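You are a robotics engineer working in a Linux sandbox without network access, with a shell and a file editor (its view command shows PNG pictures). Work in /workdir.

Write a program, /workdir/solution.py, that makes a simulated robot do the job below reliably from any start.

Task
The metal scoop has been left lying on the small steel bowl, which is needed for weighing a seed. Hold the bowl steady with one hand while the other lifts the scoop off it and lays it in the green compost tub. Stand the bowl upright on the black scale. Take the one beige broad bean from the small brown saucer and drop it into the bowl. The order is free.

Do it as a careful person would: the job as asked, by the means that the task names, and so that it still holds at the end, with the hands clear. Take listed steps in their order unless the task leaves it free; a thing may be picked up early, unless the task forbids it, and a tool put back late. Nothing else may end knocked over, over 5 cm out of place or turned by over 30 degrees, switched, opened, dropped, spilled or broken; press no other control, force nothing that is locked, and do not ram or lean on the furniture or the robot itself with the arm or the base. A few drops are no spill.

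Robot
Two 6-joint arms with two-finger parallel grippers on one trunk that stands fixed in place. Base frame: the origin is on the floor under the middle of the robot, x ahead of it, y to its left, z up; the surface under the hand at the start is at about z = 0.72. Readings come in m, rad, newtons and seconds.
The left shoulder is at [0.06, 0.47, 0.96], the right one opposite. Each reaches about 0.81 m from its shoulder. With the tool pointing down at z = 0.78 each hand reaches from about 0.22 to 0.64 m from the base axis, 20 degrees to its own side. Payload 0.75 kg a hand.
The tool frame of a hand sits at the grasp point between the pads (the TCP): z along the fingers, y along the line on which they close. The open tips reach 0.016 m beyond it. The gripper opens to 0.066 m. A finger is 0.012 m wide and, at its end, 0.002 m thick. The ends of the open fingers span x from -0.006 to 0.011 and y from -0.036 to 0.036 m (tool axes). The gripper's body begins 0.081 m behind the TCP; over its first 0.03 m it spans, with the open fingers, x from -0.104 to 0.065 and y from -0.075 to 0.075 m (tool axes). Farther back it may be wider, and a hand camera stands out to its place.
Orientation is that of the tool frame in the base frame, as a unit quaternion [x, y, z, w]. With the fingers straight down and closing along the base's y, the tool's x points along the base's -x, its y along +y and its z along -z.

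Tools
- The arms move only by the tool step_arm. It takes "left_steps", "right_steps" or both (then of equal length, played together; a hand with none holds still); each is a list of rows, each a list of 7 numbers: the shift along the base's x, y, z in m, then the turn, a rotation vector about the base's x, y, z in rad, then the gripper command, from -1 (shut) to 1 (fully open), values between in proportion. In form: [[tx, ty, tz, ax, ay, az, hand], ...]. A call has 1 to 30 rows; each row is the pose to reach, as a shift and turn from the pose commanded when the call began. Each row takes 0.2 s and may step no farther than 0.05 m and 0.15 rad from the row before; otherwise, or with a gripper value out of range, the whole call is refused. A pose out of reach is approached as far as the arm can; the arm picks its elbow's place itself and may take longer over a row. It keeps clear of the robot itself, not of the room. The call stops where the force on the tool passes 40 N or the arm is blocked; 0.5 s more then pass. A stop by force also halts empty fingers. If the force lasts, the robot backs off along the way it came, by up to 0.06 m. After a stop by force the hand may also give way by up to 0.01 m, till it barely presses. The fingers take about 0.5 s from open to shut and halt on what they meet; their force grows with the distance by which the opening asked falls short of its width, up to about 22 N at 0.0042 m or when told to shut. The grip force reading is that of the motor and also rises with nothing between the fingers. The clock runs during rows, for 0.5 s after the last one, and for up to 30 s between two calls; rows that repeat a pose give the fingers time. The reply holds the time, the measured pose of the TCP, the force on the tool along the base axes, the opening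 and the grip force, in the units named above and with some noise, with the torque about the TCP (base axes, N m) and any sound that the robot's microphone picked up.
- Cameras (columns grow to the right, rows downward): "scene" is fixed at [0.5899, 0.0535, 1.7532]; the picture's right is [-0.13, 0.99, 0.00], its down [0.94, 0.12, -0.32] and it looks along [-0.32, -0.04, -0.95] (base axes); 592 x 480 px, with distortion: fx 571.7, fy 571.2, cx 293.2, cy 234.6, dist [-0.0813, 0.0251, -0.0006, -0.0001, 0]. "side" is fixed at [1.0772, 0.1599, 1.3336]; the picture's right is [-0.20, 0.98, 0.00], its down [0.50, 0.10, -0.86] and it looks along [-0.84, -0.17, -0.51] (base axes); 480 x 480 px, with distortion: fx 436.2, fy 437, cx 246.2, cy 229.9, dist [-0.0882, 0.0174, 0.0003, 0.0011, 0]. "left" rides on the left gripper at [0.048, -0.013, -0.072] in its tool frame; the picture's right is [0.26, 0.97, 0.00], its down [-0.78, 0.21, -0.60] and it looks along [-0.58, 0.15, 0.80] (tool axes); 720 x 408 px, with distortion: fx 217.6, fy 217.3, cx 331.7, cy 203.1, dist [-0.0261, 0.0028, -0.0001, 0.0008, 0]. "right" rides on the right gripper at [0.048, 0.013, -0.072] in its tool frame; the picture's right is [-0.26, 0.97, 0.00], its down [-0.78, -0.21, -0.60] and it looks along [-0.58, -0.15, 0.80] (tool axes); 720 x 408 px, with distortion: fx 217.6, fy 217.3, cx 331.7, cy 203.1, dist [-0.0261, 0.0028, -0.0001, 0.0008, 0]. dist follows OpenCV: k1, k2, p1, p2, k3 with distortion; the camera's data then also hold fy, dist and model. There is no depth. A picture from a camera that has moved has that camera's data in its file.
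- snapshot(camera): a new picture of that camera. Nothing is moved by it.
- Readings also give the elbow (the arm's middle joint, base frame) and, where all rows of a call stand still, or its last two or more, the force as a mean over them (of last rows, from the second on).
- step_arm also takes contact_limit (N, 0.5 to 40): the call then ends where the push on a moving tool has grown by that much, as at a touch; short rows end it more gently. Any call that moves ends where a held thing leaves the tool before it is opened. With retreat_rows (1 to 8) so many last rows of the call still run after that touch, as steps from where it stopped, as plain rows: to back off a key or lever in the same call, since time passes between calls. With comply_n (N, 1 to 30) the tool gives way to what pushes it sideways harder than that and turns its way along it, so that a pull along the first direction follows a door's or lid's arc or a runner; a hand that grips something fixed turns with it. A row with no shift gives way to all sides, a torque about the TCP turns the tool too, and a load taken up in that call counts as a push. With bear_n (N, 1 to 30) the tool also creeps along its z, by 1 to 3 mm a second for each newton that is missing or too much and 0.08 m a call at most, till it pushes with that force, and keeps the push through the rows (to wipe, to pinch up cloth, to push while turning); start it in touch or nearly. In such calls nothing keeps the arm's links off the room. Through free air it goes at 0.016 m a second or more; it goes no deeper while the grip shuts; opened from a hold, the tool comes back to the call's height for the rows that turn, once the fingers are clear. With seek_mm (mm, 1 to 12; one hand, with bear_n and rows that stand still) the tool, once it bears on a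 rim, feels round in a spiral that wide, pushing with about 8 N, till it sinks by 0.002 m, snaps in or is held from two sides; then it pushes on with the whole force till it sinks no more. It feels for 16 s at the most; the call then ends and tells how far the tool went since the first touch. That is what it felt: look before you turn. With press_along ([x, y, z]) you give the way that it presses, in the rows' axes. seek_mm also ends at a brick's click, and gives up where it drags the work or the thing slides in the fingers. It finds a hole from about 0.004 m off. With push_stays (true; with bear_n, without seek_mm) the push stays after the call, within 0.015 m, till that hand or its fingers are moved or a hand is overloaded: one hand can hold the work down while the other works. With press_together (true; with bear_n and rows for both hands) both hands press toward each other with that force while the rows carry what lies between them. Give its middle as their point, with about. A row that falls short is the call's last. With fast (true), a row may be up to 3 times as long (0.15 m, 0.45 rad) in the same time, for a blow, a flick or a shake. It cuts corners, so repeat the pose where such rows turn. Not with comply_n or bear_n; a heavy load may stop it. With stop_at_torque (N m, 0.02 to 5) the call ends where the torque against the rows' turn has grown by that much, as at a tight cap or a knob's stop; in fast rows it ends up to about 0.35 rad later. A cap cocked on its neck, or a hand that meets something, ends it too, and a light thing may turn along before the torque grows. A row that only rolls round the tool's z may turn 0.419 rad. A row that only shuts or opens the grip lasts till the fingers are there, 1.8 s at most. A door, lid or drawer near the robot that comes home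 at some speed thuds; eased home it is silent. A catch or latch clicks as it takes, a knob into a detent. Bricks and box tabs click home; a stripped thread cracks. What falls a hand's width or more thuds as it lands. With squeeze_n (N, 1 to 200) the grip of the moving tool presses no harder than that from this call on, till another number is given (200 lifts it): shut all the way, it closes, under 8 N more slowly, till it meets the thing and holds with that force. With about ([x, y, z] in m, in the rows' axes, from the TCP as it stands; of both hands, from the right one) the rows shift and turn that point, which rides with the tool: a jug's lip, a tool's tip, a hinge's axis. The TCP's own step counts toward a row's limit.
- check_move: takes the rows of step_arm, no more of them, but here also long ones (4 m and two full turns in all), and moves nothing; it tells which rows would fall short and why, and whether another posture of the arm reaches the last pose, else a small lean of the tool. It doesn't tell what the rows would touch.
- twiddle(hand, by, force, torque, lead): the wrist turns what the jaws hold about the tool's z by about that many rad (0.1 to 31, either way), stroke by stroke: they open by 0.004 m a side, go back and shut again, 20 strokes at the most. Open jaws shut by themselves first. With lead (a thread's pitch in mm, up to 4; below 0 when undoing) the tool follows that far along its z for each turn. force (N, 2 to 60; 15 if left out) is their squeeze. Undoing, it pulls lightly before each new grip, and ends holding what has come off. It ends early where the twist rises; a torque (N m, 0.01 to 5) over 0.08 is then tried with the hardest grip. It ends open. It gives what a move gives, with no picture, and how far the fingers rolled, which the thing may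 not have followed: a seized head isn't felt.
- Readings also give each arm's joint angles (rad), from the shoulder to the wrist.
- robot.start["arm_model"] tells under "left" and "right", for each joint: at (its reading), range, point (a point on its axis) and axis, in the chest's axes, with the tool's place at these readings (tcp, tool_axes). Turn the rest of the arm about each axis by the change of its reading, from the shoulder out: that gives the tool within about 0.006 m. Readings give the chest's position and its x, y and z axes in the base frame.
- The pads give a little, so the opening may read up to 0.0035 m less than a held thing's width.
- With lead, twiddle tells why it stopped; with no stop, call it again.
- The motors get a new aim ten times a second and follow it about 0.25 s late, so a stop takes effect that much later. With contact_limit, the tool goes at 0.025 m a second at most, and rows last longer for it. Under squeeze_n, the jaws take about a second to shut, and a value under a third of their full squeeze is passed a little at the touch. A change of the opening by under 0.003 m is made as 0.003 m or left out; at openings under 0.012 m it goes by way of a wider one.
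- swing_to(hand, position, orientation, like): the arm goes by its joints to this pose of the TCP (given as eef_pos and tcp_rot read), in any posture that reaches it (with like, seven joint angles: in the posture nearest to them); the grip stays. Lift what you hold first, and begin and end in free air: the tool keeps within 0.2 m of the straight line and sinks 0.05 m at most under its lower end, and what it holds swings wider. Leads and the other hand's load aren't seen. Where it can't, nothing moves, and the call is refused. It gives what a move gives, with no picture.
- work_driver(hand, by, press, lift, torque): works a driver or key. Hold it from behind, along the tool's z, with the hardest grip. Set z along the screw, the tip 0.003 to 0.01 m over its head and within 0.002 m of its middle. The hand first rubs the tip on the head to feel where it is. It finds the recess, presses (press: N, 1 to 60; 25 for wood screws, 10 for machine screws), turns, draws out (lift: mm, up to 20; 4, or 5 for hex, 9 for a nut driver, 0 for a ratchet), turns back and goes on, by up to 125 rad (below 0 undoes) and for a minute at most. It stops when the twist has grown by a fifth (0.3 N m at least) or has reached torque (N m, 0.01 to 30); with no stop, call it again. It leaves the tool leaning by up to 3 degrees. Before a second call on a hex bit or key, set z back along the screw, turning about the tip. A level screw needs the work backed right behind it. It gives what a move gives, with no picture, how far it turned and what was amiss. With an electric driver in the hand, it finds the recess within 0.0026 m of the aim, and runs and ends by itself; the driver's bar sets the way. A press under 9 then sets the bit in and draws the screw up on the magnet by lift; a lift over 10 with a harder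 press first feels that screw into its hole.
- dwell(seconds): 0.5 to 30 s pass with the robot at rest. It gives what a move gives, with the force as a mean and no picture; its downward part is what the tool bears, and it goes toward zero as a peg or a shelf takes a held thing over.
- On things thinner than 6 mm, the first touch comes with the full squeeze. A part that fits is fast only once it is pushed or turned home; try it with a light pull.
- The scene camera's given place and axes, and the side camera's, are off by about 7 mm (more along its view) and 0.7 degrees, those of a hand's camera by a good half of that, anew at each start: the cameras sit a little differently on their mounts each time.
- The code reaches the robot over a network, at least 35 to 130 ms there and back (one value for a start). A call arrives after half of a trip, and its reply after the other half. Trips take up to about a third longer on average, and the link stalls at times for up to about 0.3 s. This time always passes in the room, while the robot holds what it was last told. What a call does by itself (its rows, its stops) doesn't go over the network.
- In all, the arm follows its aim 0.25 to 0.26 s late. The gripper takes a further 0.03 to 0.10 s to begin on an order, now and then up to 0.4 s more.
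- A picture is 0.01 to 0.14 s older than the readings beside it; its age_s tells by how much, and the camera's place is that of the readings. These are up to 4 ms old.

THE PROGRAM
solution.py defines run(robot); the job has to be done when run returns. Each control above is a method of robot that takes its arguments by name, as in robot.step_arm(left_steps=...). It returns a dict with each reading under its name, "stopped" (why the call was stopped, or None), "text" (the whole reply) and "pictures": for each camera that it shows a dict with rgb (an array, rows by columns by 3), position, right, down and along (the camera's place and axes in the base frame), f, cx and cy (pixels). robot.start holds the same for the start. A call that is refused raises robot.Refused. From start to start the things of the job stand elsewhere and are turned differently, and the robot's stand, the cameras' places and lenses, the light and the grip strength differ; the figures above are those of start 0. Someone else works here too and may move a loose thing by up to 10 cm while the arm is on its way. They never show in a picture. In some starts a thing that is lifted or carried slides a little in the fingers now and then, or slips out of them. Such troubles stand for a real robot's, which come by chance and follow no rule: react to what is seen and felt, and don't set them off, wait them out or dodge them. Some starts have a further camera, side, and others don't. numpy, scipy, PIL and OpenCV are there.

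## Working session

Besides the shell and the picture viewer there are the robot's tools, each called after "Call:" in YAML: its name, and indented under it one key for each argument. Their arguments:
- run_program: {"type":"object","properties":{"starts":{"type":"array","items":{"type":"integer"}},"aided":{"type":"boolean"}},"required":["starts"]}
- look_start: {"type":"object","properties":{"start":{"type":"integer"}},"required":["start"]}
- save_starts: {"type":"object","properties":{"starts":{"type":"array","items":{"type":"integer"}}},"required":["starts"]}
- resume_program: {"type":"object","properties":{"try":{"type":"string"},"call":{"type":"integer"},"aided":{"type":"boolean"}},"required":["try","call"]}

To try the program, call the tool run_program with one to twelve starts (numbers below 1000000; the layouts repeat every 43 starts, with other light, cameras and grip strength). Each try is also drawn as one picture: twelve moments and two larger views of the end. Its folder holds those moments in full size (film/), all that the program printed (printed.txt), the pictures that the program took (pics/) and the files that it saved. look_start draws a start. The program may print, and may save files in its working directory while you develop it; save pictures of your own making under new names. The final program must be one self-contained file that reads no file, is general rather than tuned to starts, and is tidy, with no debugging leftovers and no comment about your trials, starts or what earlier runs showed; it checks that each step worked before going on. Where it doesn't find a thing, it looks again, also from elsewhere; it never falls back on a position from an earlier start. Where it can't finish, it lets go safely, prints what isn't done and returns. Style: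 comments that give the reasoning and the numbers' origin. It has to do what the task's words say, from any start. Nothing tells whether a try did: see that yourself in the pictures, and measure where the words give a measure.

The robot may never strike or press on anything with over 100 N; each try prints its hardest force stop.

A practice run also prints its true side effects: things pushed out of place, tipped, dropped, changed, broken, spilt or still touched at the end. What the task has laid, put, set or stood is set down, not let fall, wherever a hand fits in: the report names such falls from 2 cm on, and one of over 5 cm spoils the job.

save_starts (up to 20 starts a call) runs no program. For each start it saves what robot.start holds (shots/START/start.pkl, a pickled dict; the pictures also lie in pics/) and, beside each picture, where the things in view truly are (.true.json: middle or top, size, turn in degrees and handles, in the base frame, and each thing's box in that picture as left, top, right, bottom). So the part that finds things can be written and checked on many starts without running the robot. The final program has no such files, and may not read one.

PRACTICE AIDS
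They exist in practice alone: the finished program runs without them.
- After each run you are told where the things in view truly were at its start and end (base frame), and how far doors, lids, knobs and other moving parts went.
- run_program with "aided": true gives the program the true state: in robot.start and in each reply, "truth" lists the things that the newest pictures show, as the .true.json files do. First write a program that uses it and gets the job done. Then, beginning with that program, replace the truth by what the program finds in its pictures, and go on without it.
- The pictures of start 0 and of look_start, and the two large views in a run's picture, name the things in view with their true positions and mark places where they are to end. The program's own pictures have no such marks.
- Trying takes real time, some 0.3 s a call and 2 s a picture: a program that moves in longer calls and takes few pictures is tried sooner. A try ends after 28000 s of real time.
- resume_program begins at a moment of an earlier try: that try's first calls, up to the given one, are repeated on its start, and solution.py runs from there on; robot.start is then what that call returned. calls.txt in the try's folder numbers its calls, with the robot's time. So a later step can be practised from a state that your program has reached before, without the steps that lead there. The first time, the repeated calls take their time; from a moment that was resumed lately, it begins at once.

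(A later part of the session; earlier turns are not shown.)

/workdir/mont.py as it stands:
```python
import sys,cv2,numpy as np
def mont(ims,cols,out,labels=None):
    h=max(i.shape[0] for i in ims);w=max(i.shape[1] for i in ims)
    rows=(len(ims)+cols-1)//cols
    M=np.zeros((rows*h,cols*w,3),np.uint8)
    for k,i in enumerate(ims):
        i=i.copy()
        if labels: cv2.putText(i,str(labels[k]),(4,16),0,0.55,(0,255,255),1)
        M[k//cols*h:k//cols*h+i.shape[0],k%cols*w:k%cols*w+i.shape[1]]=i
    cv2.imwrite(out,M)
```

View /workdir/v/a.png

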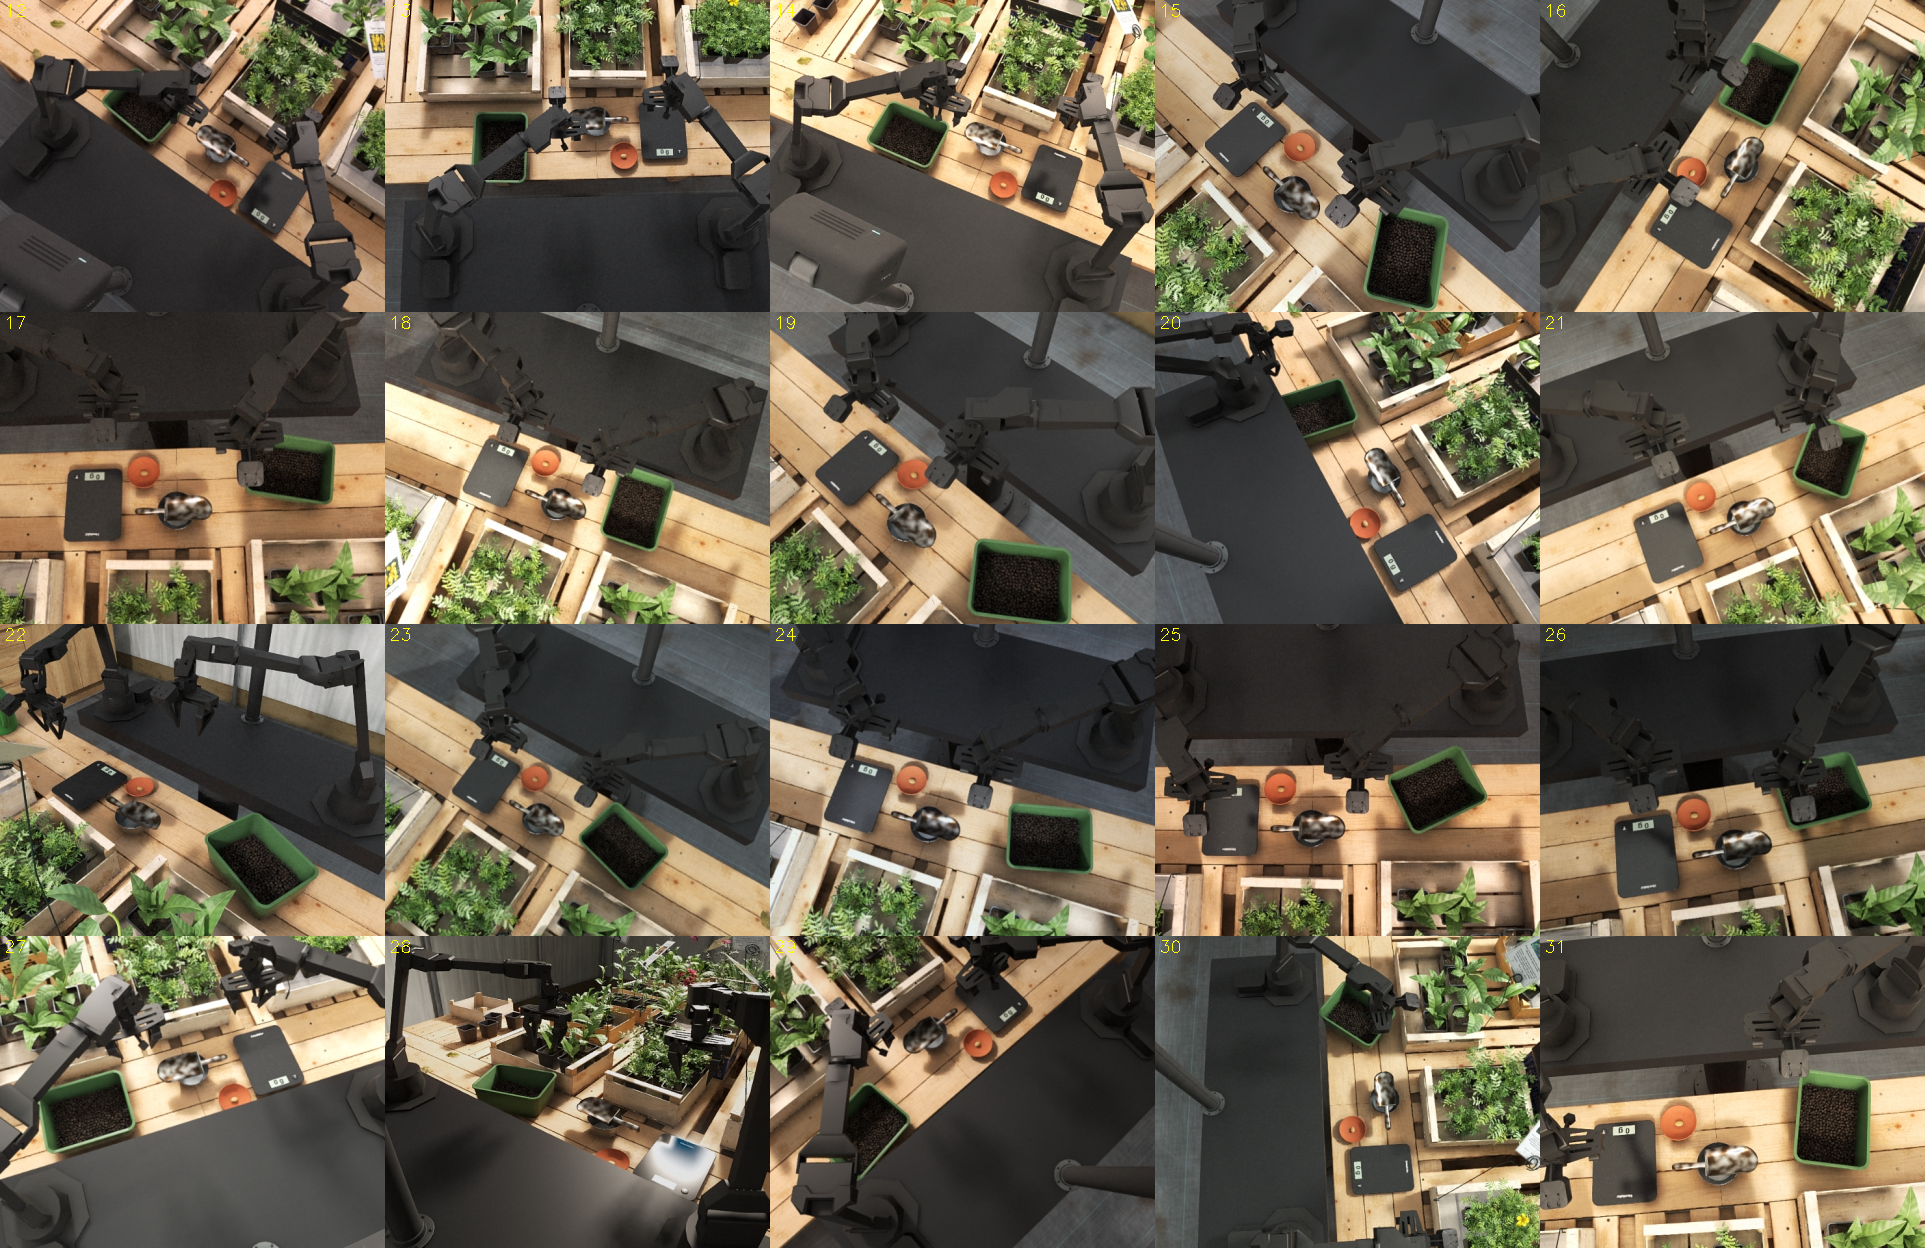

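View /workdir/v/b.png

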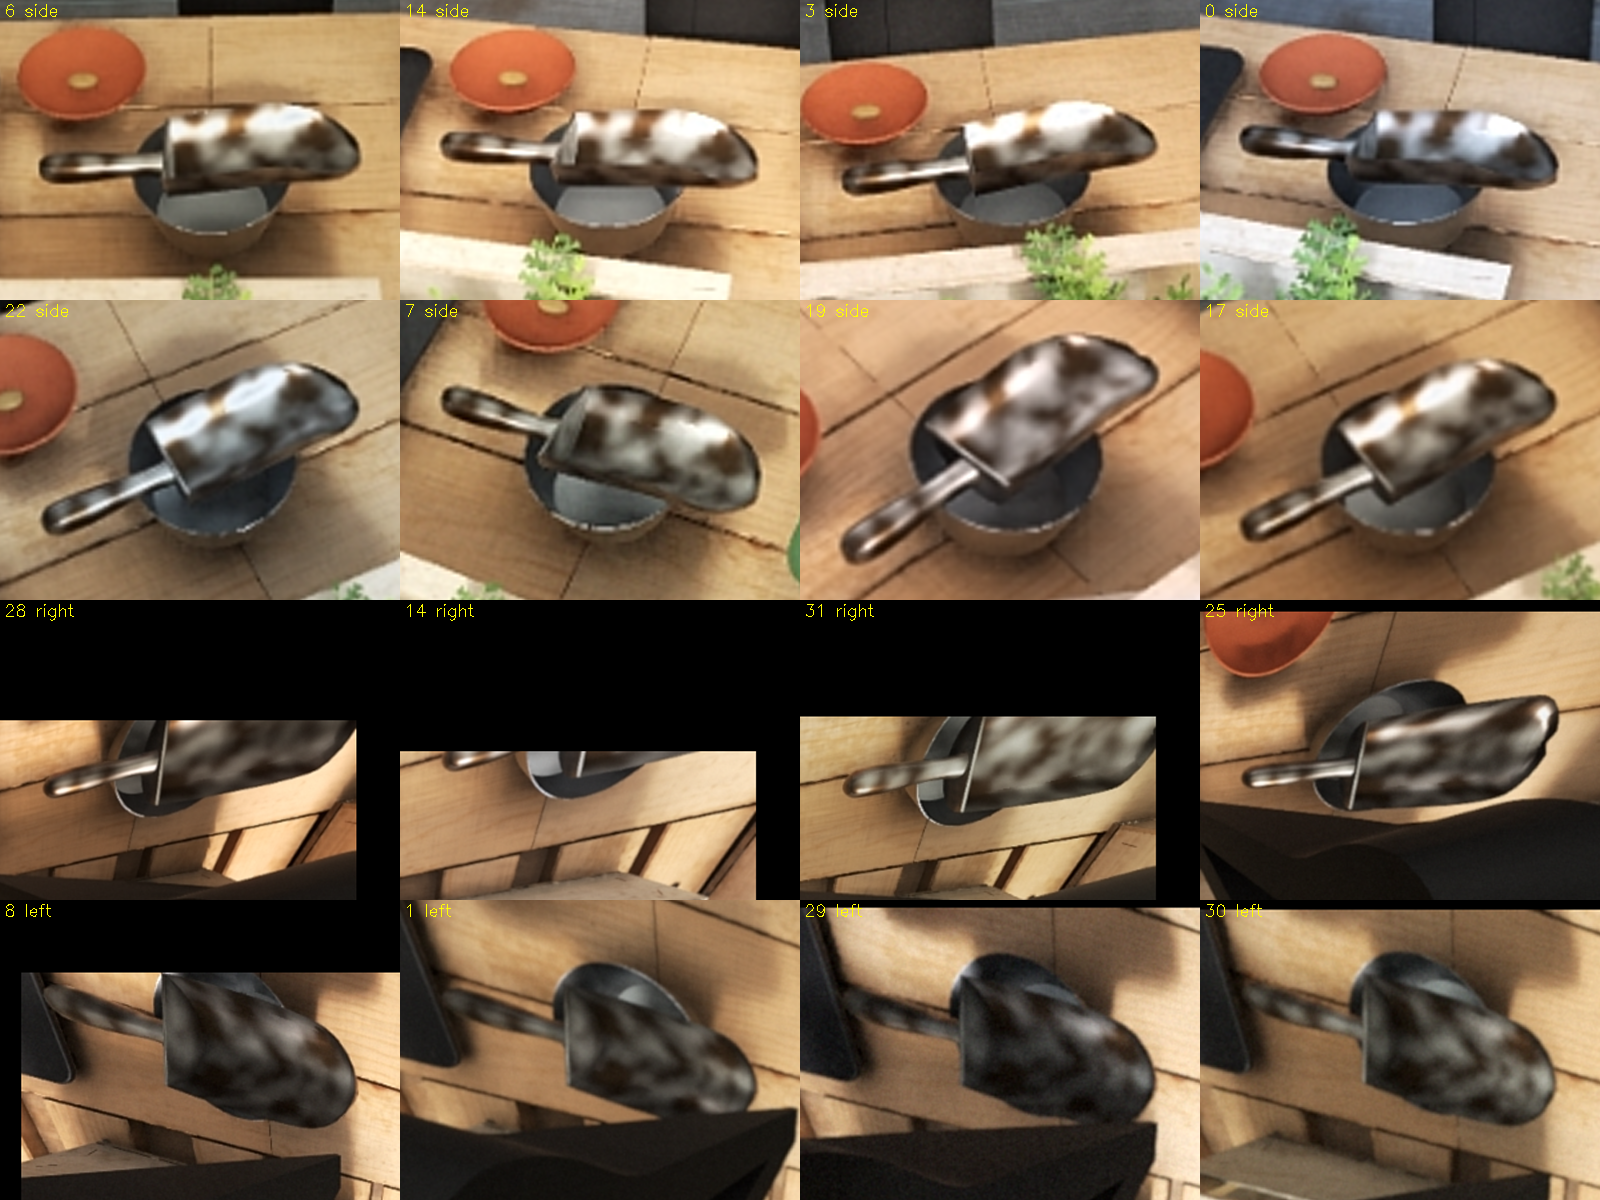

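```bash
cd /workdir; mkdir -p dev; cat > dev/base.py <<'E'
import pickle
import numpy as np
from scipy.spatial.transform import Rotation as Rot
def unit(v):
    v=np.asarray(v,float); return v/np.linalg.norm(v)
def frame(z,xhint):
    z=unit(z); x=unit(np.asarray(xhint,float)-z*np.dot(xhint,z)); return np.column_stack([x,np.cross(z,x),z])
def camlook(side,target,az,el,dist):
    """tool pose so that the camera looks at target from azimuth az, elevation el"""
    s=1 if side=='right' else -1
    cp=np.array([0.048,0.013*s,-0.072]); along=unit([-0.58,-0.15*s,0.80]); down=unit([-0.78,-0.21*s,-0.60])
    d=np.array([np.cos(az)*np.cos(el),np.sin(az)*np.cos(el),np.sin(el)])
    A=frame(unit(along-0.3*down),down); B=frame(-d,[-np.cos(az)*np.sin(el),-np.sin(az)*np.sin(el),np.cos(el)]) 
    B=frame(-d,[-np.cos(az),-np.sin(az),1e-3] if el>1.5 else [-np.cos(az)*np.sin(el),-np.sin(az)*np.sin(el),np.cos(el)])
    R=B@A.T
    return np.asarray(target)+d*dist-R@cp,R
class Bot:
    def __init__(s,robot):
        s.r=robot; s.last=robot.start; s.log=[]
        s.cmd={h:s.pose(h) for h in('left','right')}; s.grip={'left':1.,'right':1.}
    def pose(s,h): return np.array(s.last[h+'_eef_pos']),Rot.from_quat(s.last[h+'_tcp_rot']).as_matrix()
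    def rows(s,h,p,R,n,grip):
        p0,R0=s.cmd[h]; rv=Rot.from_matrix(R@R0.T).as_rotvec()
        return [[*map(float,(p-p0)*k/n),*map(float,rv*k/n),grip] for k in range(1,n+1)]
    def move(s,h,p,R=None,grip=None,step=0.03,hold=2,**kw):
        p=np.asarray(p,float); p0,R0=s.cmd[h]
        if R is None: R=R0
        if grip is not None: s.grip[h]=grip
        a=np.linalg.norm(Rot.from_matrix(R@R0.T).as_rotvec())
        n=max(1,int(np.ceil(max(np.linalg.norm(p-p0)/step,a/0.12))))
        n=min(n,30-hold)
        rows=s.rows(h,p,R,n,s.grip[h]); rows+= [rows[-1]]*hold
        s.last=s.r.step_arm(**{h+'_steps':rows},**kw); s.cmd[h]=(p,R)
        q,Q=s.pose(h)
        print(h,'err mm',np.round((q-p)*1000,1),'deg',np.round(np.degrees(Rot.from_matrix(Q@R.T).as_rotvec()),1),'F',s.last[h+'_force'],'gap',s.last[h+'_finger_gap'],'stop',s.last['stopped'],list(s.last['pictures']))
        return s.last
    def snap(s,c,tag=''):
        r=s.r.snapshot(camera=c)
        s.log.append(dict(tag=tag,cam=c,pic=r['pictures'][c],read={k:v for k,v in s.last.items() if k not in('pictures','text')},truth=r.get('truth')))
        return r
    def save(s): pickle.dump(s.log,open('log.pkl','wb'))
def truth(robot):
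    return {t['name']:t for t in (robot.start['truth']['things'] if isinstance(robot.start['truth'],dict) else robot.start['truth'])}
E
cat > dev/e1.py <<'E'
def run(robot):
    b=Bot(robot); T=truth(robot)
    c=np.array(T['weighing dish']['centre'])+[0,0,0.03]
    D=frame([0,0,-1],[-1,0,0])
    r=b.move('left',[0.33,0.33,1.02],D); print(r['text']); print(r.keys())
    r=b.snap('scene'); print(r['text'][:600]); print(r.keys())
    for az,el,d in[(-130,85,.28),(-130,70,.2),(-180,60,.2),(-90,55,.2),(-140,50,.18)]:
        p,R=camlook('right',c,np.radians(az),np.radians(el),d)
        p[2]=max(p[2],0.85)
        b.move('right',p,R); b.snap('right')
    b.move('right',[0.33,-0.33,1.0],D)
    for az,el,d in[(130,85,.28),(130,70,.2),(180,60,.2),(90,55,.2),(140,50,.2)]:
        p,R=camlook('left',c+[0,0.03,0],np.radians(az),np.radians(el),d)
        p[2]=max(p[2],0.86)
        b.move('left',p,R); b.snap('left')
    b.move('left',[0.33,0.33,1.0],D)
    b.snap('side')
    b.save()
E
cat dev/base.py dev/e1.py > solution.py
```

```text
(no output)
```

Call:
run_program:
  starts: [0]
  aided: true

```text
start 0: the program ran to its end; ended at 37 s after 25 calls; force stops 0; side effects: none; picture: runs/003_start0/film.png
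truly, at the start (base frame, m): weighing dish middle [0.455, 0.0, 0.743], turned -90.0 degrees; compost scoop middle [0.455, -0.009, 0.778], turned -89.0 degrees; compost tub middle [0.35, 0.289, 0.765], turned -176.0 degrees; seed scale pan top [0.443, -0.25, 0.738], turned -90.0 degrees; broad bean seed middle [0.33, -0.1, 0.727], turned -90.0 degrees; bean saucer middle [0.33, -0.1, 0.73], turned -90.0 degrees; comfrey leaves middle [0.671, 0.266, 0.861], turned to 0.0 degrees (shut 0.0, open 75.0); comfrey leaves middle [0.666, 0.311, 0.871], turned to 0.2 degrees (shut 0.0, open 75.0); seed scale middle [0.425, -0.25, 0.729], turned -90.0 degrees; seed scale tare button middle [0.339, -0.305, 0.739], slid to -0.0 (shut 0.0, open 0.002); comfrey leaves middle [0.657, 0.41, 0.88], turned to 0.6 degrees (shut 0.0, open 75.0); tansy leaves middle [0.69, 0.032, 0.844], turned to -0.0 degrees (shut 0.0, open 75.0); comfrey plant middle [0.672, 0.284, 0.769], turned -93.0 degrees; comfrey leaves middle [0.691, 0.385, 0.872], turned to -0.3 degrees (shut 0.0, open 75.0); tansy leaves middle [0.675, -0.02, 0.842], turned to 0.3 degrees (shut 0.0, open 75.0); wire card holder middle [0.687, -0.33, 0.983], turned -90.0 degrees
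truly, at the end (base frame, m): weighing dish middle [0.455, 0.0, 0.743], turned -90.0 degrees; compost scoop middle [0.455, -0.009, 0.778], turned -89.0 degrees; compost tub middle [0.35, 0.289, 0.765], turned -176.0 degrees; seed scale pan top [0.443, -0.25, 0.738], turned -90.0 degrees; broad bean seed middle [0.33, -0.1, 0.727], turned -90.0 degrees; seed scale tare button middle [0.339, -0.305, 0.739], slid to -0.0 (shut 0.0, open 0.002); seed scale middle [0.425, -0.25, 0.729], turned -90.0 degrees; comfrey leaves middle [0.657, 0.41, 0.88], turned to 0.6 degrees (shut 0.0, open 75.0); comfrey leaves middle [0.666, 0.311, 0.871], turned to 0.2 degrees (shut 0.0, open 75.0); comfrey leaves middle [0.691, 0.385, 0.872], turned to -0.3 degrees (shut 0.0, open 75.0); comfrey leaves middle [0.671, 0.266, 0.861], turned to 0.0 degrees (shut 0.0, open 75.0); bean saucer middle [0.33, -0.1, 0.73], turned -90.0 degrees; wire card holder middle [0.687, -0.33, 0.983], turned -90.0 degrees
truly, parts that move: comfrey leaves turns from 0 (shut) to 75 (open) degrees: 0 at the start, 0 to 0.2 on the way, 0 at the end; seed scale tare button slides from 0 (shut) to 2 (open) mm: -0 at the start, -0 to -0 on the way, -0 at the end; comfrey leaves turns from 0 (shut) to 75 (open) degrees: 0.6 at the start, -0.3 to 0.6 on the way, -0.3 at the end; tansy leaves turns from 0 (shut) to 75 (open) degrees: -0 at the start, -0 to 0.3 on the way, 0.3 at the end; tansy leaves turns from 0 (shut) to 75 (open) degrees: 0.3 at the start, 0.3 to 0.3 on the way, 0.3 at the end; tansy leaves turns from 0 (shut) to 75 (open) degrees: 0.1 at the start, 0 to 0.1 on the way, 0 at the end; tansy leaves turns from 0 (shut) to 75 (open) degrees: 0.3 at the start, 0.3 to 0.3 on the way, 0.3 at the end
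ft_force: [11.7, -7.4, 3.6]
left_mean force: [11.67, -6.7, 2.74]
left_ft_torque: [0.0, -0.25, 0.06]
left_finger_gap: 0.0661
left_gripper_force: 0.0
left_joint angles: [0.476, -0.155, 0.0, 1.878, 0.003, 1.428, 0.478]
left_elbow: [0.0711, 0.464, 1.2659]
right_eef_pos: [0.3255, -0.1386, 1.0477]
right_tcp_rot: [-0.001, 1.0, -0.004, -0.004]
right_force: [5.1, 6.6, 5.4]
right_mean force: [4.96, 6.55, 5.96]
right_ft_torque: [-0.37, 0.27, 0.0]
right_finger_gap: 0.0661
right_gripper_force: 0.0
right_joint angles: [0.895, 0.234, 0.0, 1.307, 0.002, 1.614, 0.892]
right_elbow: [0.1398, -0.3712, 1.2383]
left joints allow a turn about the tool's z of: [3.491, -2.443]
chest position: [-0.0001, -0.0001, 0.96]
chest axes: [[1.0, 0.0, 0.0], [0.0, 1.0, 0.0], [0.0, 0.0, 1.0]]
dict_keys(['stopped', 'text', 't', 'left_eef_pos', 'left_tcp_rot', 'left_force', 'left_mean force', 'left_ft_torque', 'left_finger_gap', 'left_gripper_force', 'left_joint angles', 'left_elbow', 'right_eef_pos', 'right_tcp_rot', 'right_force', 'right_mean force', 'right_ft_torque', 'right_finger_gap', 'right_gripper_force', 'right_joint angles', 'right_elbow', "left joints allow a turn about the tool's z of", 'chest position', 'chest axes', 'truth', 'pictures'])
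taken
dict_keys(['stopped', 'text', 'taken', 'truth', 'pictures'])
right err mm [-65.2 -68.8  36.1] deg [  1.9  -6.8 -31.3] F [-12.2, -13.8, -5.1] gap 0.0661 stop None []
right err mm [-65.2 -71.3  23.5] deg [  5.8   0.4 -31.3] F [12.8, 16.0, -0.8] gap 0.0661 stop None []
right err mm [-64.  -69.8  28. ] deg [  8.5  -6.4 -29.8] F [9.0, 14.0, -1.7] gap 0.0661 stop None []
right err mm [-67.4 -71.5  39.2] deg [  6.1  12.9 -28.9] F [-13.0, -9.5, -2.5] gap 0.0661 stop None []
right err mm [-65.1 -72.3  28.7] deg [ 14.    5.4 -28. ] F [10.9, 12.4, -2.6] gap 0.0661 stop None []
right err mm [-65.3 -69.3  37.3] deg [  2.1  -6.7 -31.1] F [1.3, 2.3, -8.7] gap 0.0661 stop None []
left err mm [-29.5  71.6  12.2] deg [-1.5 -2.8 15.6] F [-6.9, 7.3, -0.9] gap 0.0661 stop None []
left err mm [-33.1  73.1  -2.7] deg [-2.5  1.4 15.2] F [15.5, -15.6, -1.0] gap 0.0661 stop None []
left err mm [-31.9  74.1  -1.6] deg [-3.  -2.5 14.2] F [13.1, -15.3, -2.4] gap 0.0661 stop None []
left err mm [-34.   72.6  12.7] deg [-3.   7.2 13.8] F [-14.2, 9.0, -0.5] gap 0.0661 stop None []
left err mm [-32.1  74.8   2.4] deg [-6.9  3.5 13.3] F [11.7, -10.0, -3.6] gap 0.0661 stop None []
left err mm [-32.3  70.9   9.2] deg [-1.1 -2.9 14.8] F [2.4, -2.2, -7.8] gap 0.0661 stop None []
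```

```bash
cd /workdir; ls runs/003_start0 runs/003_start0/pics; cat runs/003_start0/calls.txt | cut -c1-200; head -8 runs/003_start0/printed.txt; python3 -c "
import pickle,numpy as np
L=pickle.load(open('runs/003_start0/log.pkl','rb'))
for l in L: print(l['cam'],l['read']['left_eef_pos'],l['read']['right_eef_pos'],l['read']['left_joint angles'],l['read']['right_joint angles'])
from mont import *
mont([l['pic']['rgb'][...,::-1] for l in L[1:11]],2,'v/a.png')
"
```

```text
runs/003_start0:
calls.txt
film
film.png
log.pkl
pics
printed.txt
solution.py

runs/003_start0/pics:
000_left.json
000_left.png
000_right.json
000_right.png
000_scene.json
000_scene.png
000_side.json
000_side.png
002_scene.json
002_scene.png
004_right.json
004_right.png
006_right.json
006_right.png
009_right.json
009_right.png
011_right.json
011_right.png
014_right.json
014_right.png
018_left.json
018_left.png
020_left.json
020_left.png
022_left.json
022_left.png
025_left.json
025_left.png
027_left.json
027_left.png
030_side.json
030_side.png
1 2.2 s step_arm
2 2.3 s snapshot
3 4.1 s step_arm
4 4.2 s snapshot
5 6.0 s step_arm
6 6.1 s snapshot
7 8.8 s step_arm
8 8.9 s snapshot
9 12.7 s step_arm
10 12.8 s snapshot
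11 15.4 s step_arm
12 15.5 s snapshot
13 18.9 s step_arm
14 21.7 s step_arm
15 21.8 s snapshot
16 23.7 s step_arm
17 23.8 s snapshot
18 26.4 s step_arm
19 26.5 s snapshot
20 30.4 s step_arm
21 30.4 s snapshot
22 33.1 s step_arm
23 33.2 s snapshot
24 36.4 s step_arm
25 36.5 s snapshot
left err mm [ 2.7 -1.3  0.6] deg [0.1 0.5 0.2] F [11.7, -7.4, 3.6] gap 0.0661 stop None []
t: 2.2
left_eef_pos: [0.3327, 0.3287, 1.0206]
left_tcp_rot: [-0.002, 1.0, 0.001, -0.004]
left_force: [11.7, -7.4, 3.6]
left_mean force: [11.67, -6.7, 2.74]
left_ft_torque: [0.0, -0.25, 0.06]
left_finger_gap: 0.0661
scene [0.3327, 0.3287, 1.0206] [0.3255, -0.1386, 1.0477] [0.476, -0.155, 0.0, 1.878, 0.003, 1.428, 0.478] [0.895, 0.234, 0.0, 1.307, 0.002, 1.614, 0.892]
right [0.3327, 0.3288, 1.0206] [0.3934, -0.0655, 1.0056] [0.476, -0.155, 0.0, 1.878, 0.003, 1.428, 0.478] [0.866, 0.902, 0.0, 0.316, 0.045, 2.073, 0.305]
right [0.3327, 0.3287, 1.0207] [0.3782, -0.0861, 0.9123] [0.476, -0.155, 0.0, 1.878, 0.003, 1.428, 0.478] [0.86, 0.49, 0.0, 1.368, 0.049, 1.199, 0.26]
right [0.3327, 0.3287, 1.0207] [0.3524, -0.0704, 0.9118] [0.476, -0.155, 0.0, 1.878, 0.003, 1.428, 0.478] [1.035, 0.429, 0.0, 1.497, -0.272, 1.063, 1.426]
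right [0.3327, 0.3287, 1.0207] [0.3882, -0.1197, 0.9192] [0.476, -0.155, 0.0, 1.878, 0.003, 1.428, 0.478] [0.684, 0.356, 0.0, 1.613, 0.389, 1.002, -0.791]
right [0.3327, 0.3288, 1.0207] [0.3562, -0.1013, 0.8888] [0.476, -0.155, 0.0, 1.878, 0.003, 1.428, 0.478] [0.918, 0.269, 0.0, 1.883, -0.11, 0.552, 0.579]
left [0.4291, 0.0983, 0.9817] [0.2647, -0.3993, 1.0374] [0.782, 0.981, 0.0, 0.25, 0.023, 2.121, -0.068] [0.368, -0.552, 0.0, 2.159, -0.038, 1.421, 0.915]
left [0.4103, 0.1179, 0.8861] [0.2647, -0.3993, 1.0375] [0.771, 0.56, 0.0, 1.339, 0.042, 1.229, -0.11] [0.368, -0.552, 0.0, 2.159, -0.038, 1.421, 0.915]
left [0.3845, 0.1047, 0.8822] [0.2647, -0.3993, 1.0375] [0.915, 0.466, 0.0, 1.531, -0.199, 1.021, 1.0] [0.368, -0.552, 0.0, 2.159, -0.038, 1.421, 0.915]
left [0.4216, 0.1508, 0.8927] [0.2647, -0.3993, 1.0375] [0.606, 0.429, 0.0, 1.576, 0.339, 1.018, -1.129] [0.368, -0.552, 0.0, 2.159, -0.038, 1.421, 0.915]
left [0.3794, 0.1421, 0.8778] [0.2647, -0.3993, 1.0375] [0.799, 0.265, 0.0, 1.909, -0.003, 0.583, 0.101] [0.368, -0.552, 0.0, 2.159, -0.038, 1.421, 0.915]
side [0.2977, 0.4009, 1.0092] [0.2647, -0.3993, 1.0375] [0.284, -0.389, 0.0, 2.131, -0.002, 1.346, 0.543] [0.368, -0.552, 0.0, 2.159, -0.038, 1.421, 0.915]
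```

View /workdir/v/a.png

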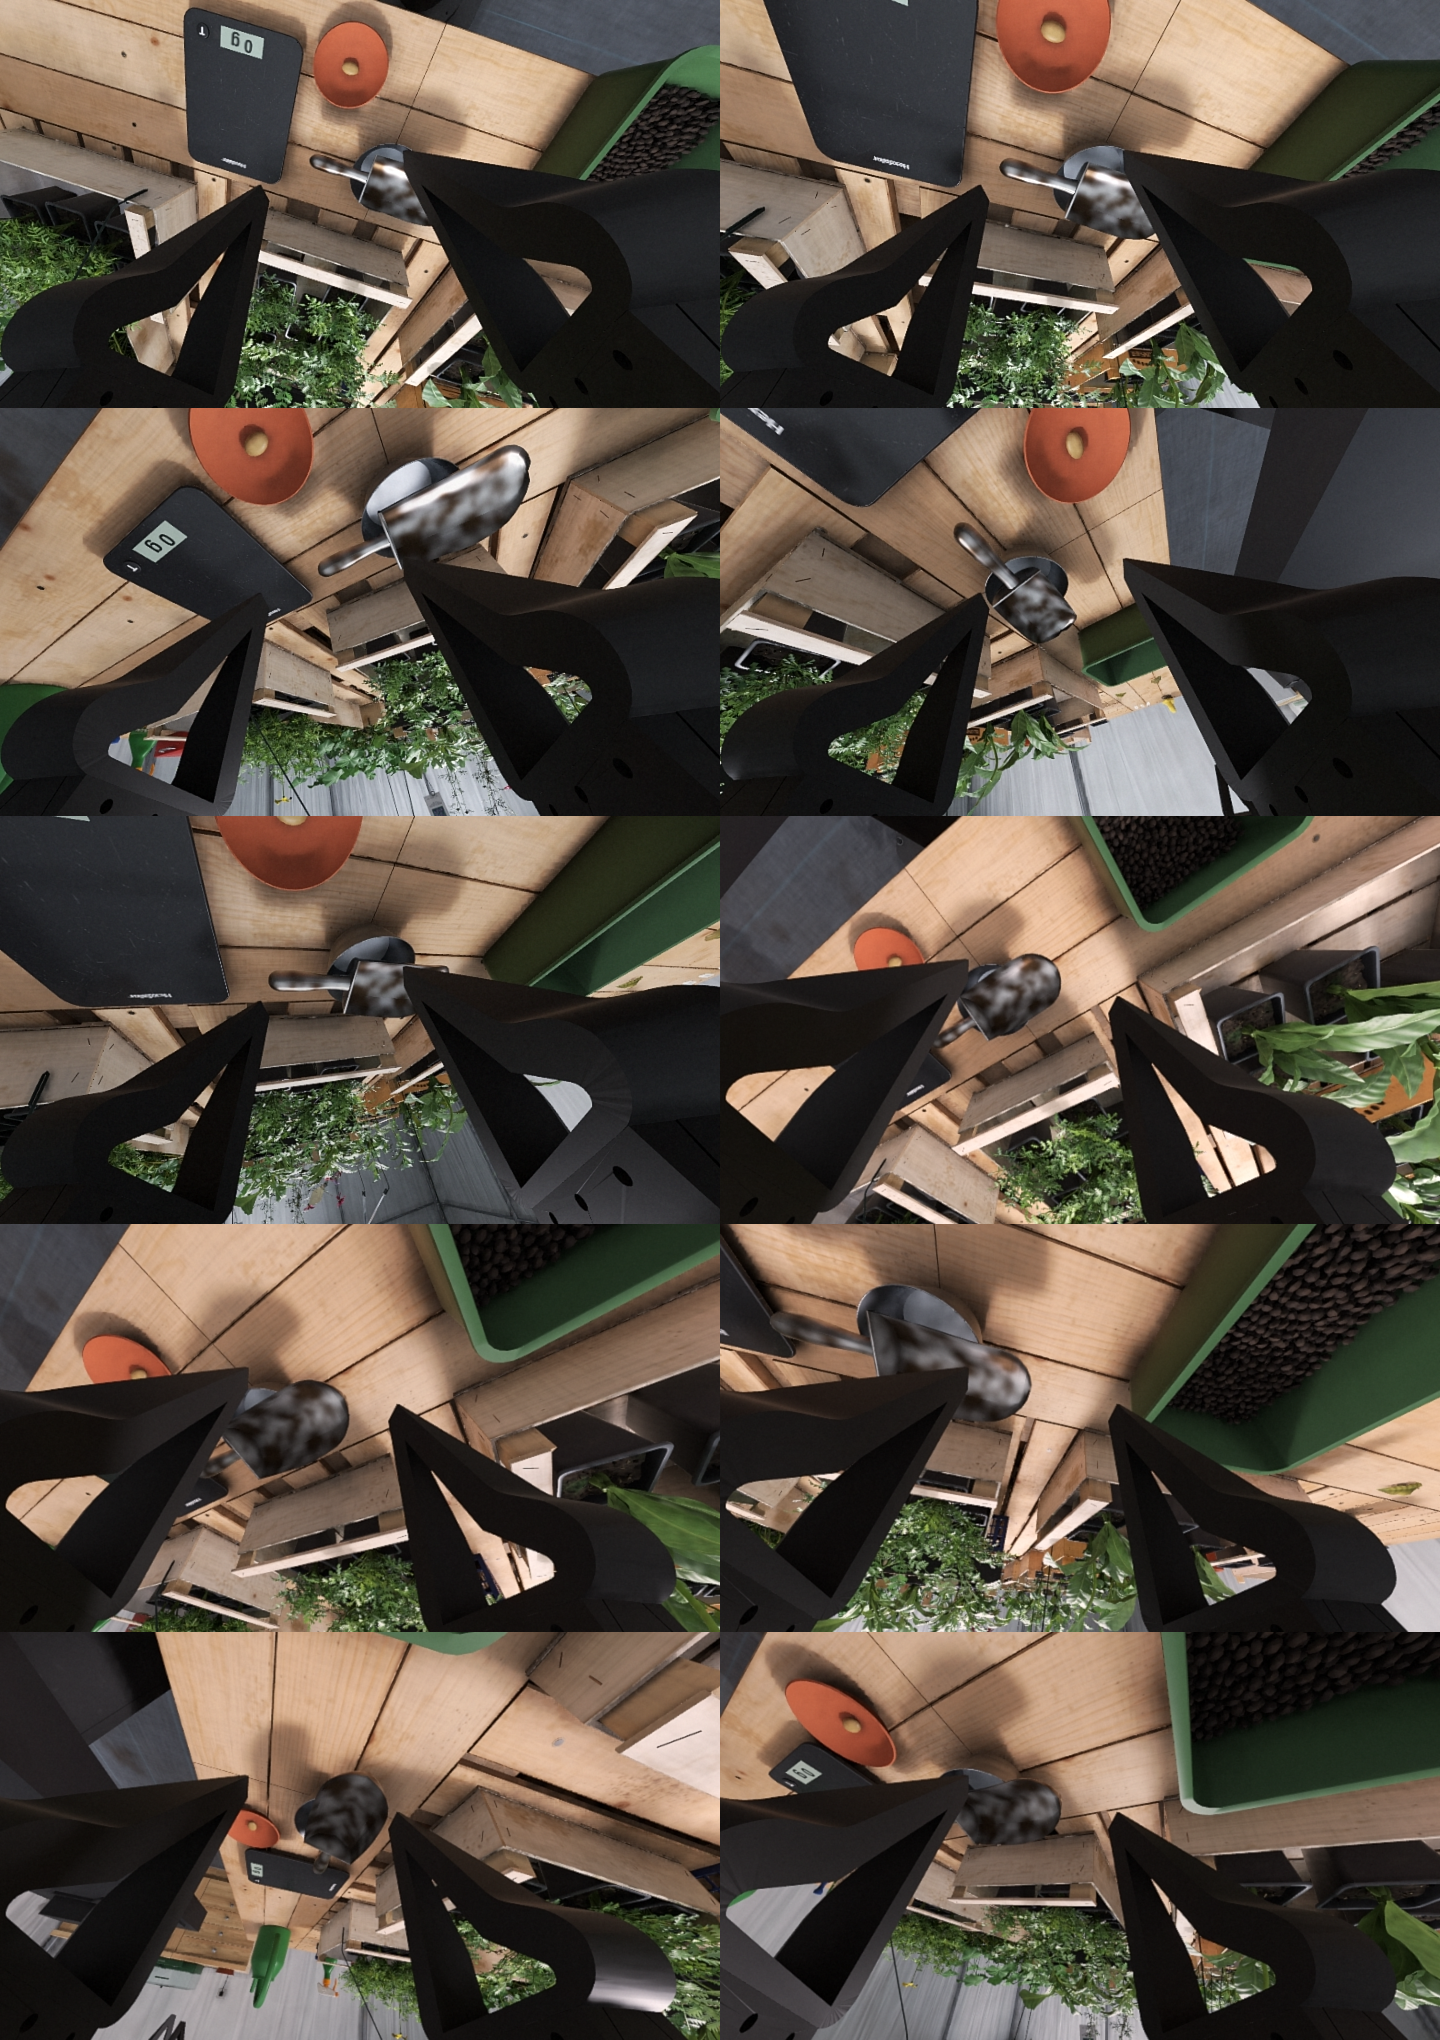

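```bash
cd /workdir; cat > dev/base.py <<'E'
import pickle
import numpy as np
from scipy.spatial.transform import Rotation as Rot
def unit(v):
    v=np.asarray(v,float); return v/np.linalg.norm(v)
def frame(z,xhint):
    z=unit(z); x=unit(np.asarray(xhint,float)-z*np.dot(xhint,z)); return np.column_stack([x,np.cross(z,x),z])
SH={'left':np.array([.06,.47,.96]),'right':np.array([.06,-.47,.96])}
def wrist_dist(h,p,R): return np.linalg.norm(p-0.2*R[:,2]-SH[h])
def lean(az,tilt):
    """tool z when the hand leans toward azimuth az by tilt (deg)"""
    a,t=np.radians([az,tilt]); return np.array([-np.cos(a)*np.sin(t),-np.sin(a)*np.sin(t),-np.cos(t)])
def hdir(az): return np.array([np.cos(np.radians(az)),np.sin(np.radians(az)),0])
class Bot:
    def __init__(s,robot):
        s.r=robot; s.last=robot.start; s.log=[]
        s.cmd={h:s.pose(h) for h in('left','right')}; s.grip={'left':1.,'right':1.}
    def pose(s,h): return np.array(s.last[h+'_eef_pos']),Rot.from_quat(s.last[h+'_tcp_rot']).as_matrix()
    def rows(s,h,p,R,n,grip):
        p0,R0=s.cmd[h]; rv=Rot.from_matrix(R@R0.T).as_rotvec()
        return [[*map(float,(p-p0)*k/n),*map(float,rv*k/n),grip] for k in range(1,n+1)]
    def move(s,h,p=None,R=None,grip=None,step=0.03,hold=2,**kw):
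        p0,R0=s.cmd[h]
        p=p0 if p is None else np.asarray(p,float)
        if R is None: R=R0
        if grip is not None: s.grip[h]=grip
        a=np.linalg.norm(Rot.from_matrix(R@R0.T).as_rotvec())
        n=max(1,int(np.ceil(max(np.linalg.norm(p-p0)/step,a/0.12))))
        n=min(n,30-hold)
        rows=s.rows(h,p,R,n,s.grip[h]); rows+= [rows[-1]]*hold
        s.last=s.r.step_arm(**{h+'_steps':rows},**kw); s.cmd[h]=(p,R)
        q,Q=s.pose(h)
        print(h,'err mm',np.round((q-p)*1000,1),'deg',np.round(np.degrees(Rot.from_matrix(Q@R.T).as_rotvec()),1),'F',s.last[h+'_force'],'gap',s.last[h+'_finger_gap'],s.last[h+'_gripper_force'],'stop',s.last['stopped'])
        extra=[l for l in s.last['text'].split('\n') if not l.startswith(('left','right','chest','t:'))]
        if extra: print('   ',extra)
        if np.linalg.norm(q-p)>0.015 or s.last['stopped']: s.cmd[h]=(q,Q)
        return s.last
    def snap(s,c,tag=''):
        r=s.r.snapshot(camera=c)
        s.log.append(dict(tag=tag,cam=c,pic=r['pictures'][c],read={k:v for k,v in s.last.items() if k not in('pictures','text')},truth=r.get('truth')))
        return r
    def save(s): pickle.dump(s.log,open('log.pkl','wb'))
def truth(robot):
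    return {t['name']:t for t in (robot.start['truth']['things'] if isinstance(robot.start['truth'],dict) else robot.start['truth'])}
E
cat > dev/e1.py <<'E'
def run(robot):
    b=Bot(robot); T=truth(robot)
    c=np.array(T['weighing dish']['centre'])+[0,0,0.04]
    D=frame([0,0,-1],[-1,0,0])
    b.move('left',[0.33,0.33,1.02],D)
    b.snap('scene')
    def view(h,c,az,tilt,xaz,d):
        R=frame(lean(az,tilt),hdir(xaz)+[0,0,-0.3 if abs((xaz-az+180)%360-180)<80 else 0]); p=c-R@[0.025,0,d]
        print(az,tilt,xaz,d,wrist_dist(h,p,R))
        if wrist_dist(h,p,R)>0.598: return
        b.move(h,p,R); b.snap(h)
    for v in[(-130,15,-150,.13),(-130,20,-170,.08),(-180,35,-180,.08),(-180,55,-180,.1),(-130,45,-130,.09),(-90,35,-90,.1),(-90,55,-90,.14)]:
        view('right',c,*v)
    b.move('right',[0.33,-0.33,1.0],D)
    b.move('left',[0.33,0.1,0.98],D)
    for v in[(130,15,150,.13),(130,15,170,.08),(180,35,180,.08),(180,55,180,.1),(130,45,130,.09),(90,35,90,.1),(90,50,90,.14)]:
        view('left',c+[0,0.03,0],*v)
    b.move('left',[0.33,0.3,0.98],D)
    b.snap('side')
    b.save()
E
cat dev/base.py dev/e1.py > solution.py
```

```text
(no output)
```

Call:
run_program:
  starts: [2]
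  aided: true

```text
start 2: the program ran to its end; ended at 40 s after 34 calls; force stops 0; side effects: none; picture: runs/004_start2/film.png
truly, at the start (base frame, m): weighing dish middle [0.405, 0.0, 0.743], turned -90.0 degrees; compost scoop middle [0.405, -0.01, 0.778], turned -89.0 degrees; compost tub middle [0.337, 0.293, 0.765], turned -158.0 degrees; seed scale pan top [0.393, -0.25, 0.738], turned -90.0 degrees; broad bean seed middle [0.28, -0.1, 0.727], turned -90.0 degrees; bean saucer middle [0.28, -0.1, 0.73], turned -90.0 degrees; seed scale middle [0.375, -0.25, 0.729], turned -90.0 degrees; seed scale tare button middle [0.289, -0.305, 0.739], slid to -0.0 (shut 0.0, open 0.002); wire card holder middle [0.637, -0.33, 0.983], turned -90.0 degrees; tansy leaves middle [0.625, -0.02, 0.842], turned to 0.3 degrees (shut 0.0, open 75.0); tansy leaves middle [0.64, 0.032, 0.844], turned to -0.0 degrees (shut 0.0, open 75.0); tansy leaves middle [0.665, -0.141, 0.844], turned to 0.1 degrees (shut 0.0, open 75.0); comfrey leaves middle [0.621, 0.266, 0.861], turned to 0.0 degrees (shut 0.0, open 75.0); comfrey leaves middle [0.616, 0.311, 0.871], turned to 0.2 degrees (shut 0.0, open 75.0); tansy leaves middle [0.666, -0.089, 0.831], turned to 0.0 degrees (shut 0.0, open 75.0)
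truly, at the end (base frame, m): weighing dish middle [0.405, 0.0, 0.743], turned -90.0 degrees; compost scoop middle [0.405, -0.01, 0.778], turned -89.0 degrees; compost tub middle [0.337, 0.293, 0.765], turned -158.0 degrees; seed scale pan top [0.393, -0.25, 0.738], turned -90.0 degrees; broad bean seed middle [0.28, -0.1, 0.727], turned -90.0 degrees; seed scale tare button middle [0.289, -0.305, 0.739], slid to -0.0 (shut 0.0, open 0.002); comfrey leaves middle [0.621, 0.266, 0.861], turned to 0.0 degrees (shut 0.0, open 75.0); comfrey leaves middle [0.616, 0.311, 0.871], turned to 0.2 degrees (shut 0.0, open 75.0); seed scale middle [0.375, -0.25, 0.729], turned -90.0 degrees; comfrey leaves middle [0.607, 0.41, 0.88], turned to 0.6 degrees (shut 0.0, open 75.0); comfrey plant middle [0.622, 0.284, 0.769], turned -93.0 degrees; comfrey leaves middle [0.641, 0.385, 0.872], turned to -0.3 degrees (shut 0.0, open 75.0); wire card holder middle [0.637, -0.33, 0.983], turned -90.0 degrees; bean saucer middle [0.28, -0.1, 0.73], turned -90.0 degrees; comfrey plant middle [0.63, 0.402, 0.769], turned -87.0 degrees; tansy leaves middle [0.64, 0.032, 0.844], turned to -0.0 degrees (shut 0.0, open 75.0)
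truly, parts that move: seed scale tare button slides from 0 (shut) to 2 (open) mm: -0 at the start, -0 to -0 on the way, -0 at the end; tansy leaves turns from 0 (shut) to 75 (open) degrees: 0.3 at the start, -0 to 0.3 on the way, 0.3 at the end; tansy leaves turns from 0 (shut) to 75 (open) degrees: 0.1 at the start, 0 to 0.1 on the way, 0 at the end; comfrey leaves turns from 0 (shut) to 75 (open) degrees: 0 at the start, 0 to 0.2 on the way, 0.2 at the end; comfrey leaves turns from 0 (shut) to 75 (open) degrees: 0.6 at the start, -0.3 to 0.6 on the way, -0.3 at the end; tansy leaves turns from 0 (shut) to 75 (open) degrees: 0.3 at the start, 0.3 to 0.3 on the way, 0.3 at the end; tagetes leaves turns from 0 (shut) to 75 (open) degrees: 0.1 at the start, 0.1 to 0.1 on the way, 0.1 at the end; comfrey leaves turns from 0 (shut) to 75 (open) degrees: 0 at the start, 0 to 0 on the way, 0 at the end
left err mm [ 0.9 -1.  -1.2] deg [-0.1  0.9  0.2] F [12.0, -7.2, 6.0] gap 0.0661 0.2 stop None
-130 15 -150 0.13 0.5406632871398492
right err mm [-0.8 -4.6 -2.1] deg [-0.3  0.6 -0.3] F [-13.7, -18.6, -1.8] gap 0.0661 0.0 stop None
-130 20 -170 0.08 0.5135093755425039
right err mm [-1.9 -0.4  4.1] deg [ 0.5 -0.1  0.2] F [4.2, 4.6, 6.0] gap 0.0661 0.1 stop None
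-180 35 -180 0.08 0.5170337543810185
right err mm [-1.  -4.9 -1.4] deg [-0.1  0.1  0.4] F [-7.0, -20.2, 2.2] gap 0.0661 0.1 stop None
-180 55 -180 0.1 0.48378239656564137
right err mm [-0.5  0.   2.6] deg [ 0.3 -0.1  0.6] F [1.8, 4.6, 3.8] gap 0.0661 0.0 stop None
-130 45 -130 0.09 0.39886004930427316
right err mm [ -3.5  -2.6 -15.8] deg [-0.9  1.2  0.6] F [5.5, 10.7, -9.3] gap 0.0661 0.1 stop None
-90 35 -90 0.1 0.4767708248462762
right err mm [-32.7  -1.3 -30.7] deg [  8.1  -2.8 -38.5] F [5.6, 11.8, -9.8] gap 0.0661 0.1 stop None
-90 55 -90 0.14 0.40357390578222263
right err mm [-31.6  61.5 -32.9] deg [-10.7   3.9 -38. ] F [6.2, 13.4, -8.9] gap 0.0661 0.2 stop None
right err mm [1.7 1.3 8.9] deg [-0.7 -0.3  0.2] F [-2.5, -0.7, -9.5] gap 0.0661 0.0 stop None
left err mm [-1.   4.7  2.3] deg [-0.3  0.1  0.2] F [-11.3, 14.8, -6.0] gap 0.0661 0.0 stop None
130 15 150 0.13 0.5178900567044168
left err mm [-4.8  6.3 -0.6] deg [ 0.   1.  -0.1] F [-12.3, 15.2, -0.6] gap 0.0661 0.1 stop None
130 15 170 0.08 0.5148639657067337
left err mm [-1.1  1.2  5.2] deg [-0.8 -0.1 -0.5] F [2.7, -4.1, 6.3] gap 0.0661 0.0 stop None
180 35 180 0.08 0.4899223440192653
left err mm [-0.6  1.1 -2.7] deg [-0.2  0.1 -0.4] F [5.3, -8.7, 1.8] gap 0.0661 0.1 stop None
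180 55 180 0.1 0.45469265138860065
left err mm [0.4 1.1 1.3] deg [-0.3  0.1 -0.7] F [2.7, -5.2, 1.5] gap 0.0661 0.0 stop None
130 45 130 0.09 0.3747025152513397
left err mm [ -3.4   2.3 -10.3] deg [ 0.7  1.3 -0.6] F [7.8, -11.9, -9.1] gap 0.0661 0.1 stop None
90 35 90 0.1 0.457281168661562
left err mm [-4.3  4.2  1.2] deg [ 0.2  1.6 -0.6] F [-14.4, 10.1, -0.4] gap 0.0661 0.1 stop None
90 50 90 0.14 0.40121617615498856
left err mm [ -2.    1.  -10.4] deg [ 0.8  2.1 -1. ] F [12.8, -9.0, -6.2] gap 0.0661 0.1 stop None
left err mm [ 23.1 -60.6 -38.3] deg [-14.9 -11.9 -29.8] F [-1.6, -0.3, -10.1] gap 0.0661 0.0 stop None
```

```bash
cd /workdir; python3 -c "
import pickle,numpy as np
L=pickle.load(open('runs/004_start2/log.pkl','rb'))
for l in L[1:-1]: print(l['cam'],l['read'][l['cam']+'_eef_pos'],l['read'][l['cam']+'_joint angles'])
from mont import *
mont([cv2.resize(l['pic']['rgb'][:240,160:560,::-1],None,fx=1.25,fy=1.25,interpolation=cv2.INTER_CUBIC) for l in L[1:15]],4,'v/a.png',list(range(1,15)))
"
```

```text
right [0.4035, -0.0182, 0.9126] [0.923, 0.627, 0.0, 1.154, -0.009, 1.11, 0.393]
right [0.4092, -0.0171, 0.869] [0.918, 0.627, 0.0, 1.326, -0.012, 0.833, 0.712]
right [0.3786, -0.0049, 0.8615] [1.157, 0.688, 0.0, 1.325, -0.682, 0.976, 1.497]
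right [0.3369, -0.0, 0.8634] [1.333, 0.693, 0.0, 1.501, -1.161, 1.045, 2.009]
right [0.372, -0.0378, 0.8485] [0.965, 0.447, 0.0, 1.908, -1.035, 0.059, 1.098]
right [0.3723, -0.0382, 0.8486] [0.962, 0.445, 0.0, 1.908, -0.925, 0.054, 0.972]
right [0.3734, -0.0388, 0.8509] [0.955, 0.44, 0.0, 1.911, -0.867, 0.042, 0.904]
left [0.3995, 0.0499, 0.9141] [0.888, 0.527, 0.0, 1.321, 0.012, 1.045, 0.344]
left [0.4146, 0.0425, 0.8706] [0.874, 0.614, 0.0, 1.323, 0.012, 0.93, 0.654]
left [0.379, 0.0311, 0.8602] [1.133, 0.614, 0.0, 1.47, -0.716, 0.902, 1.536]
left [0.3378, 0.0311, 0.8621] [1.314, 0.614, 0.0, 1.658, -1.21, 1.0, 2.084]
left [0.3721, 0.0675, 0.854] [0.918, 0.377, 0.0, 2.009, -1.798, 0.017, 1.829]
left [0.4007, 0.0711, 0.8805] [0.689, 0.48, 0.0, 1.63, -2.429, -0.777, 1.801]
left [0.403, 0.1222, 0.8817] [0.511, 0.419, 0.0, 1.871, -1.948, -0.819, 1.225]
```

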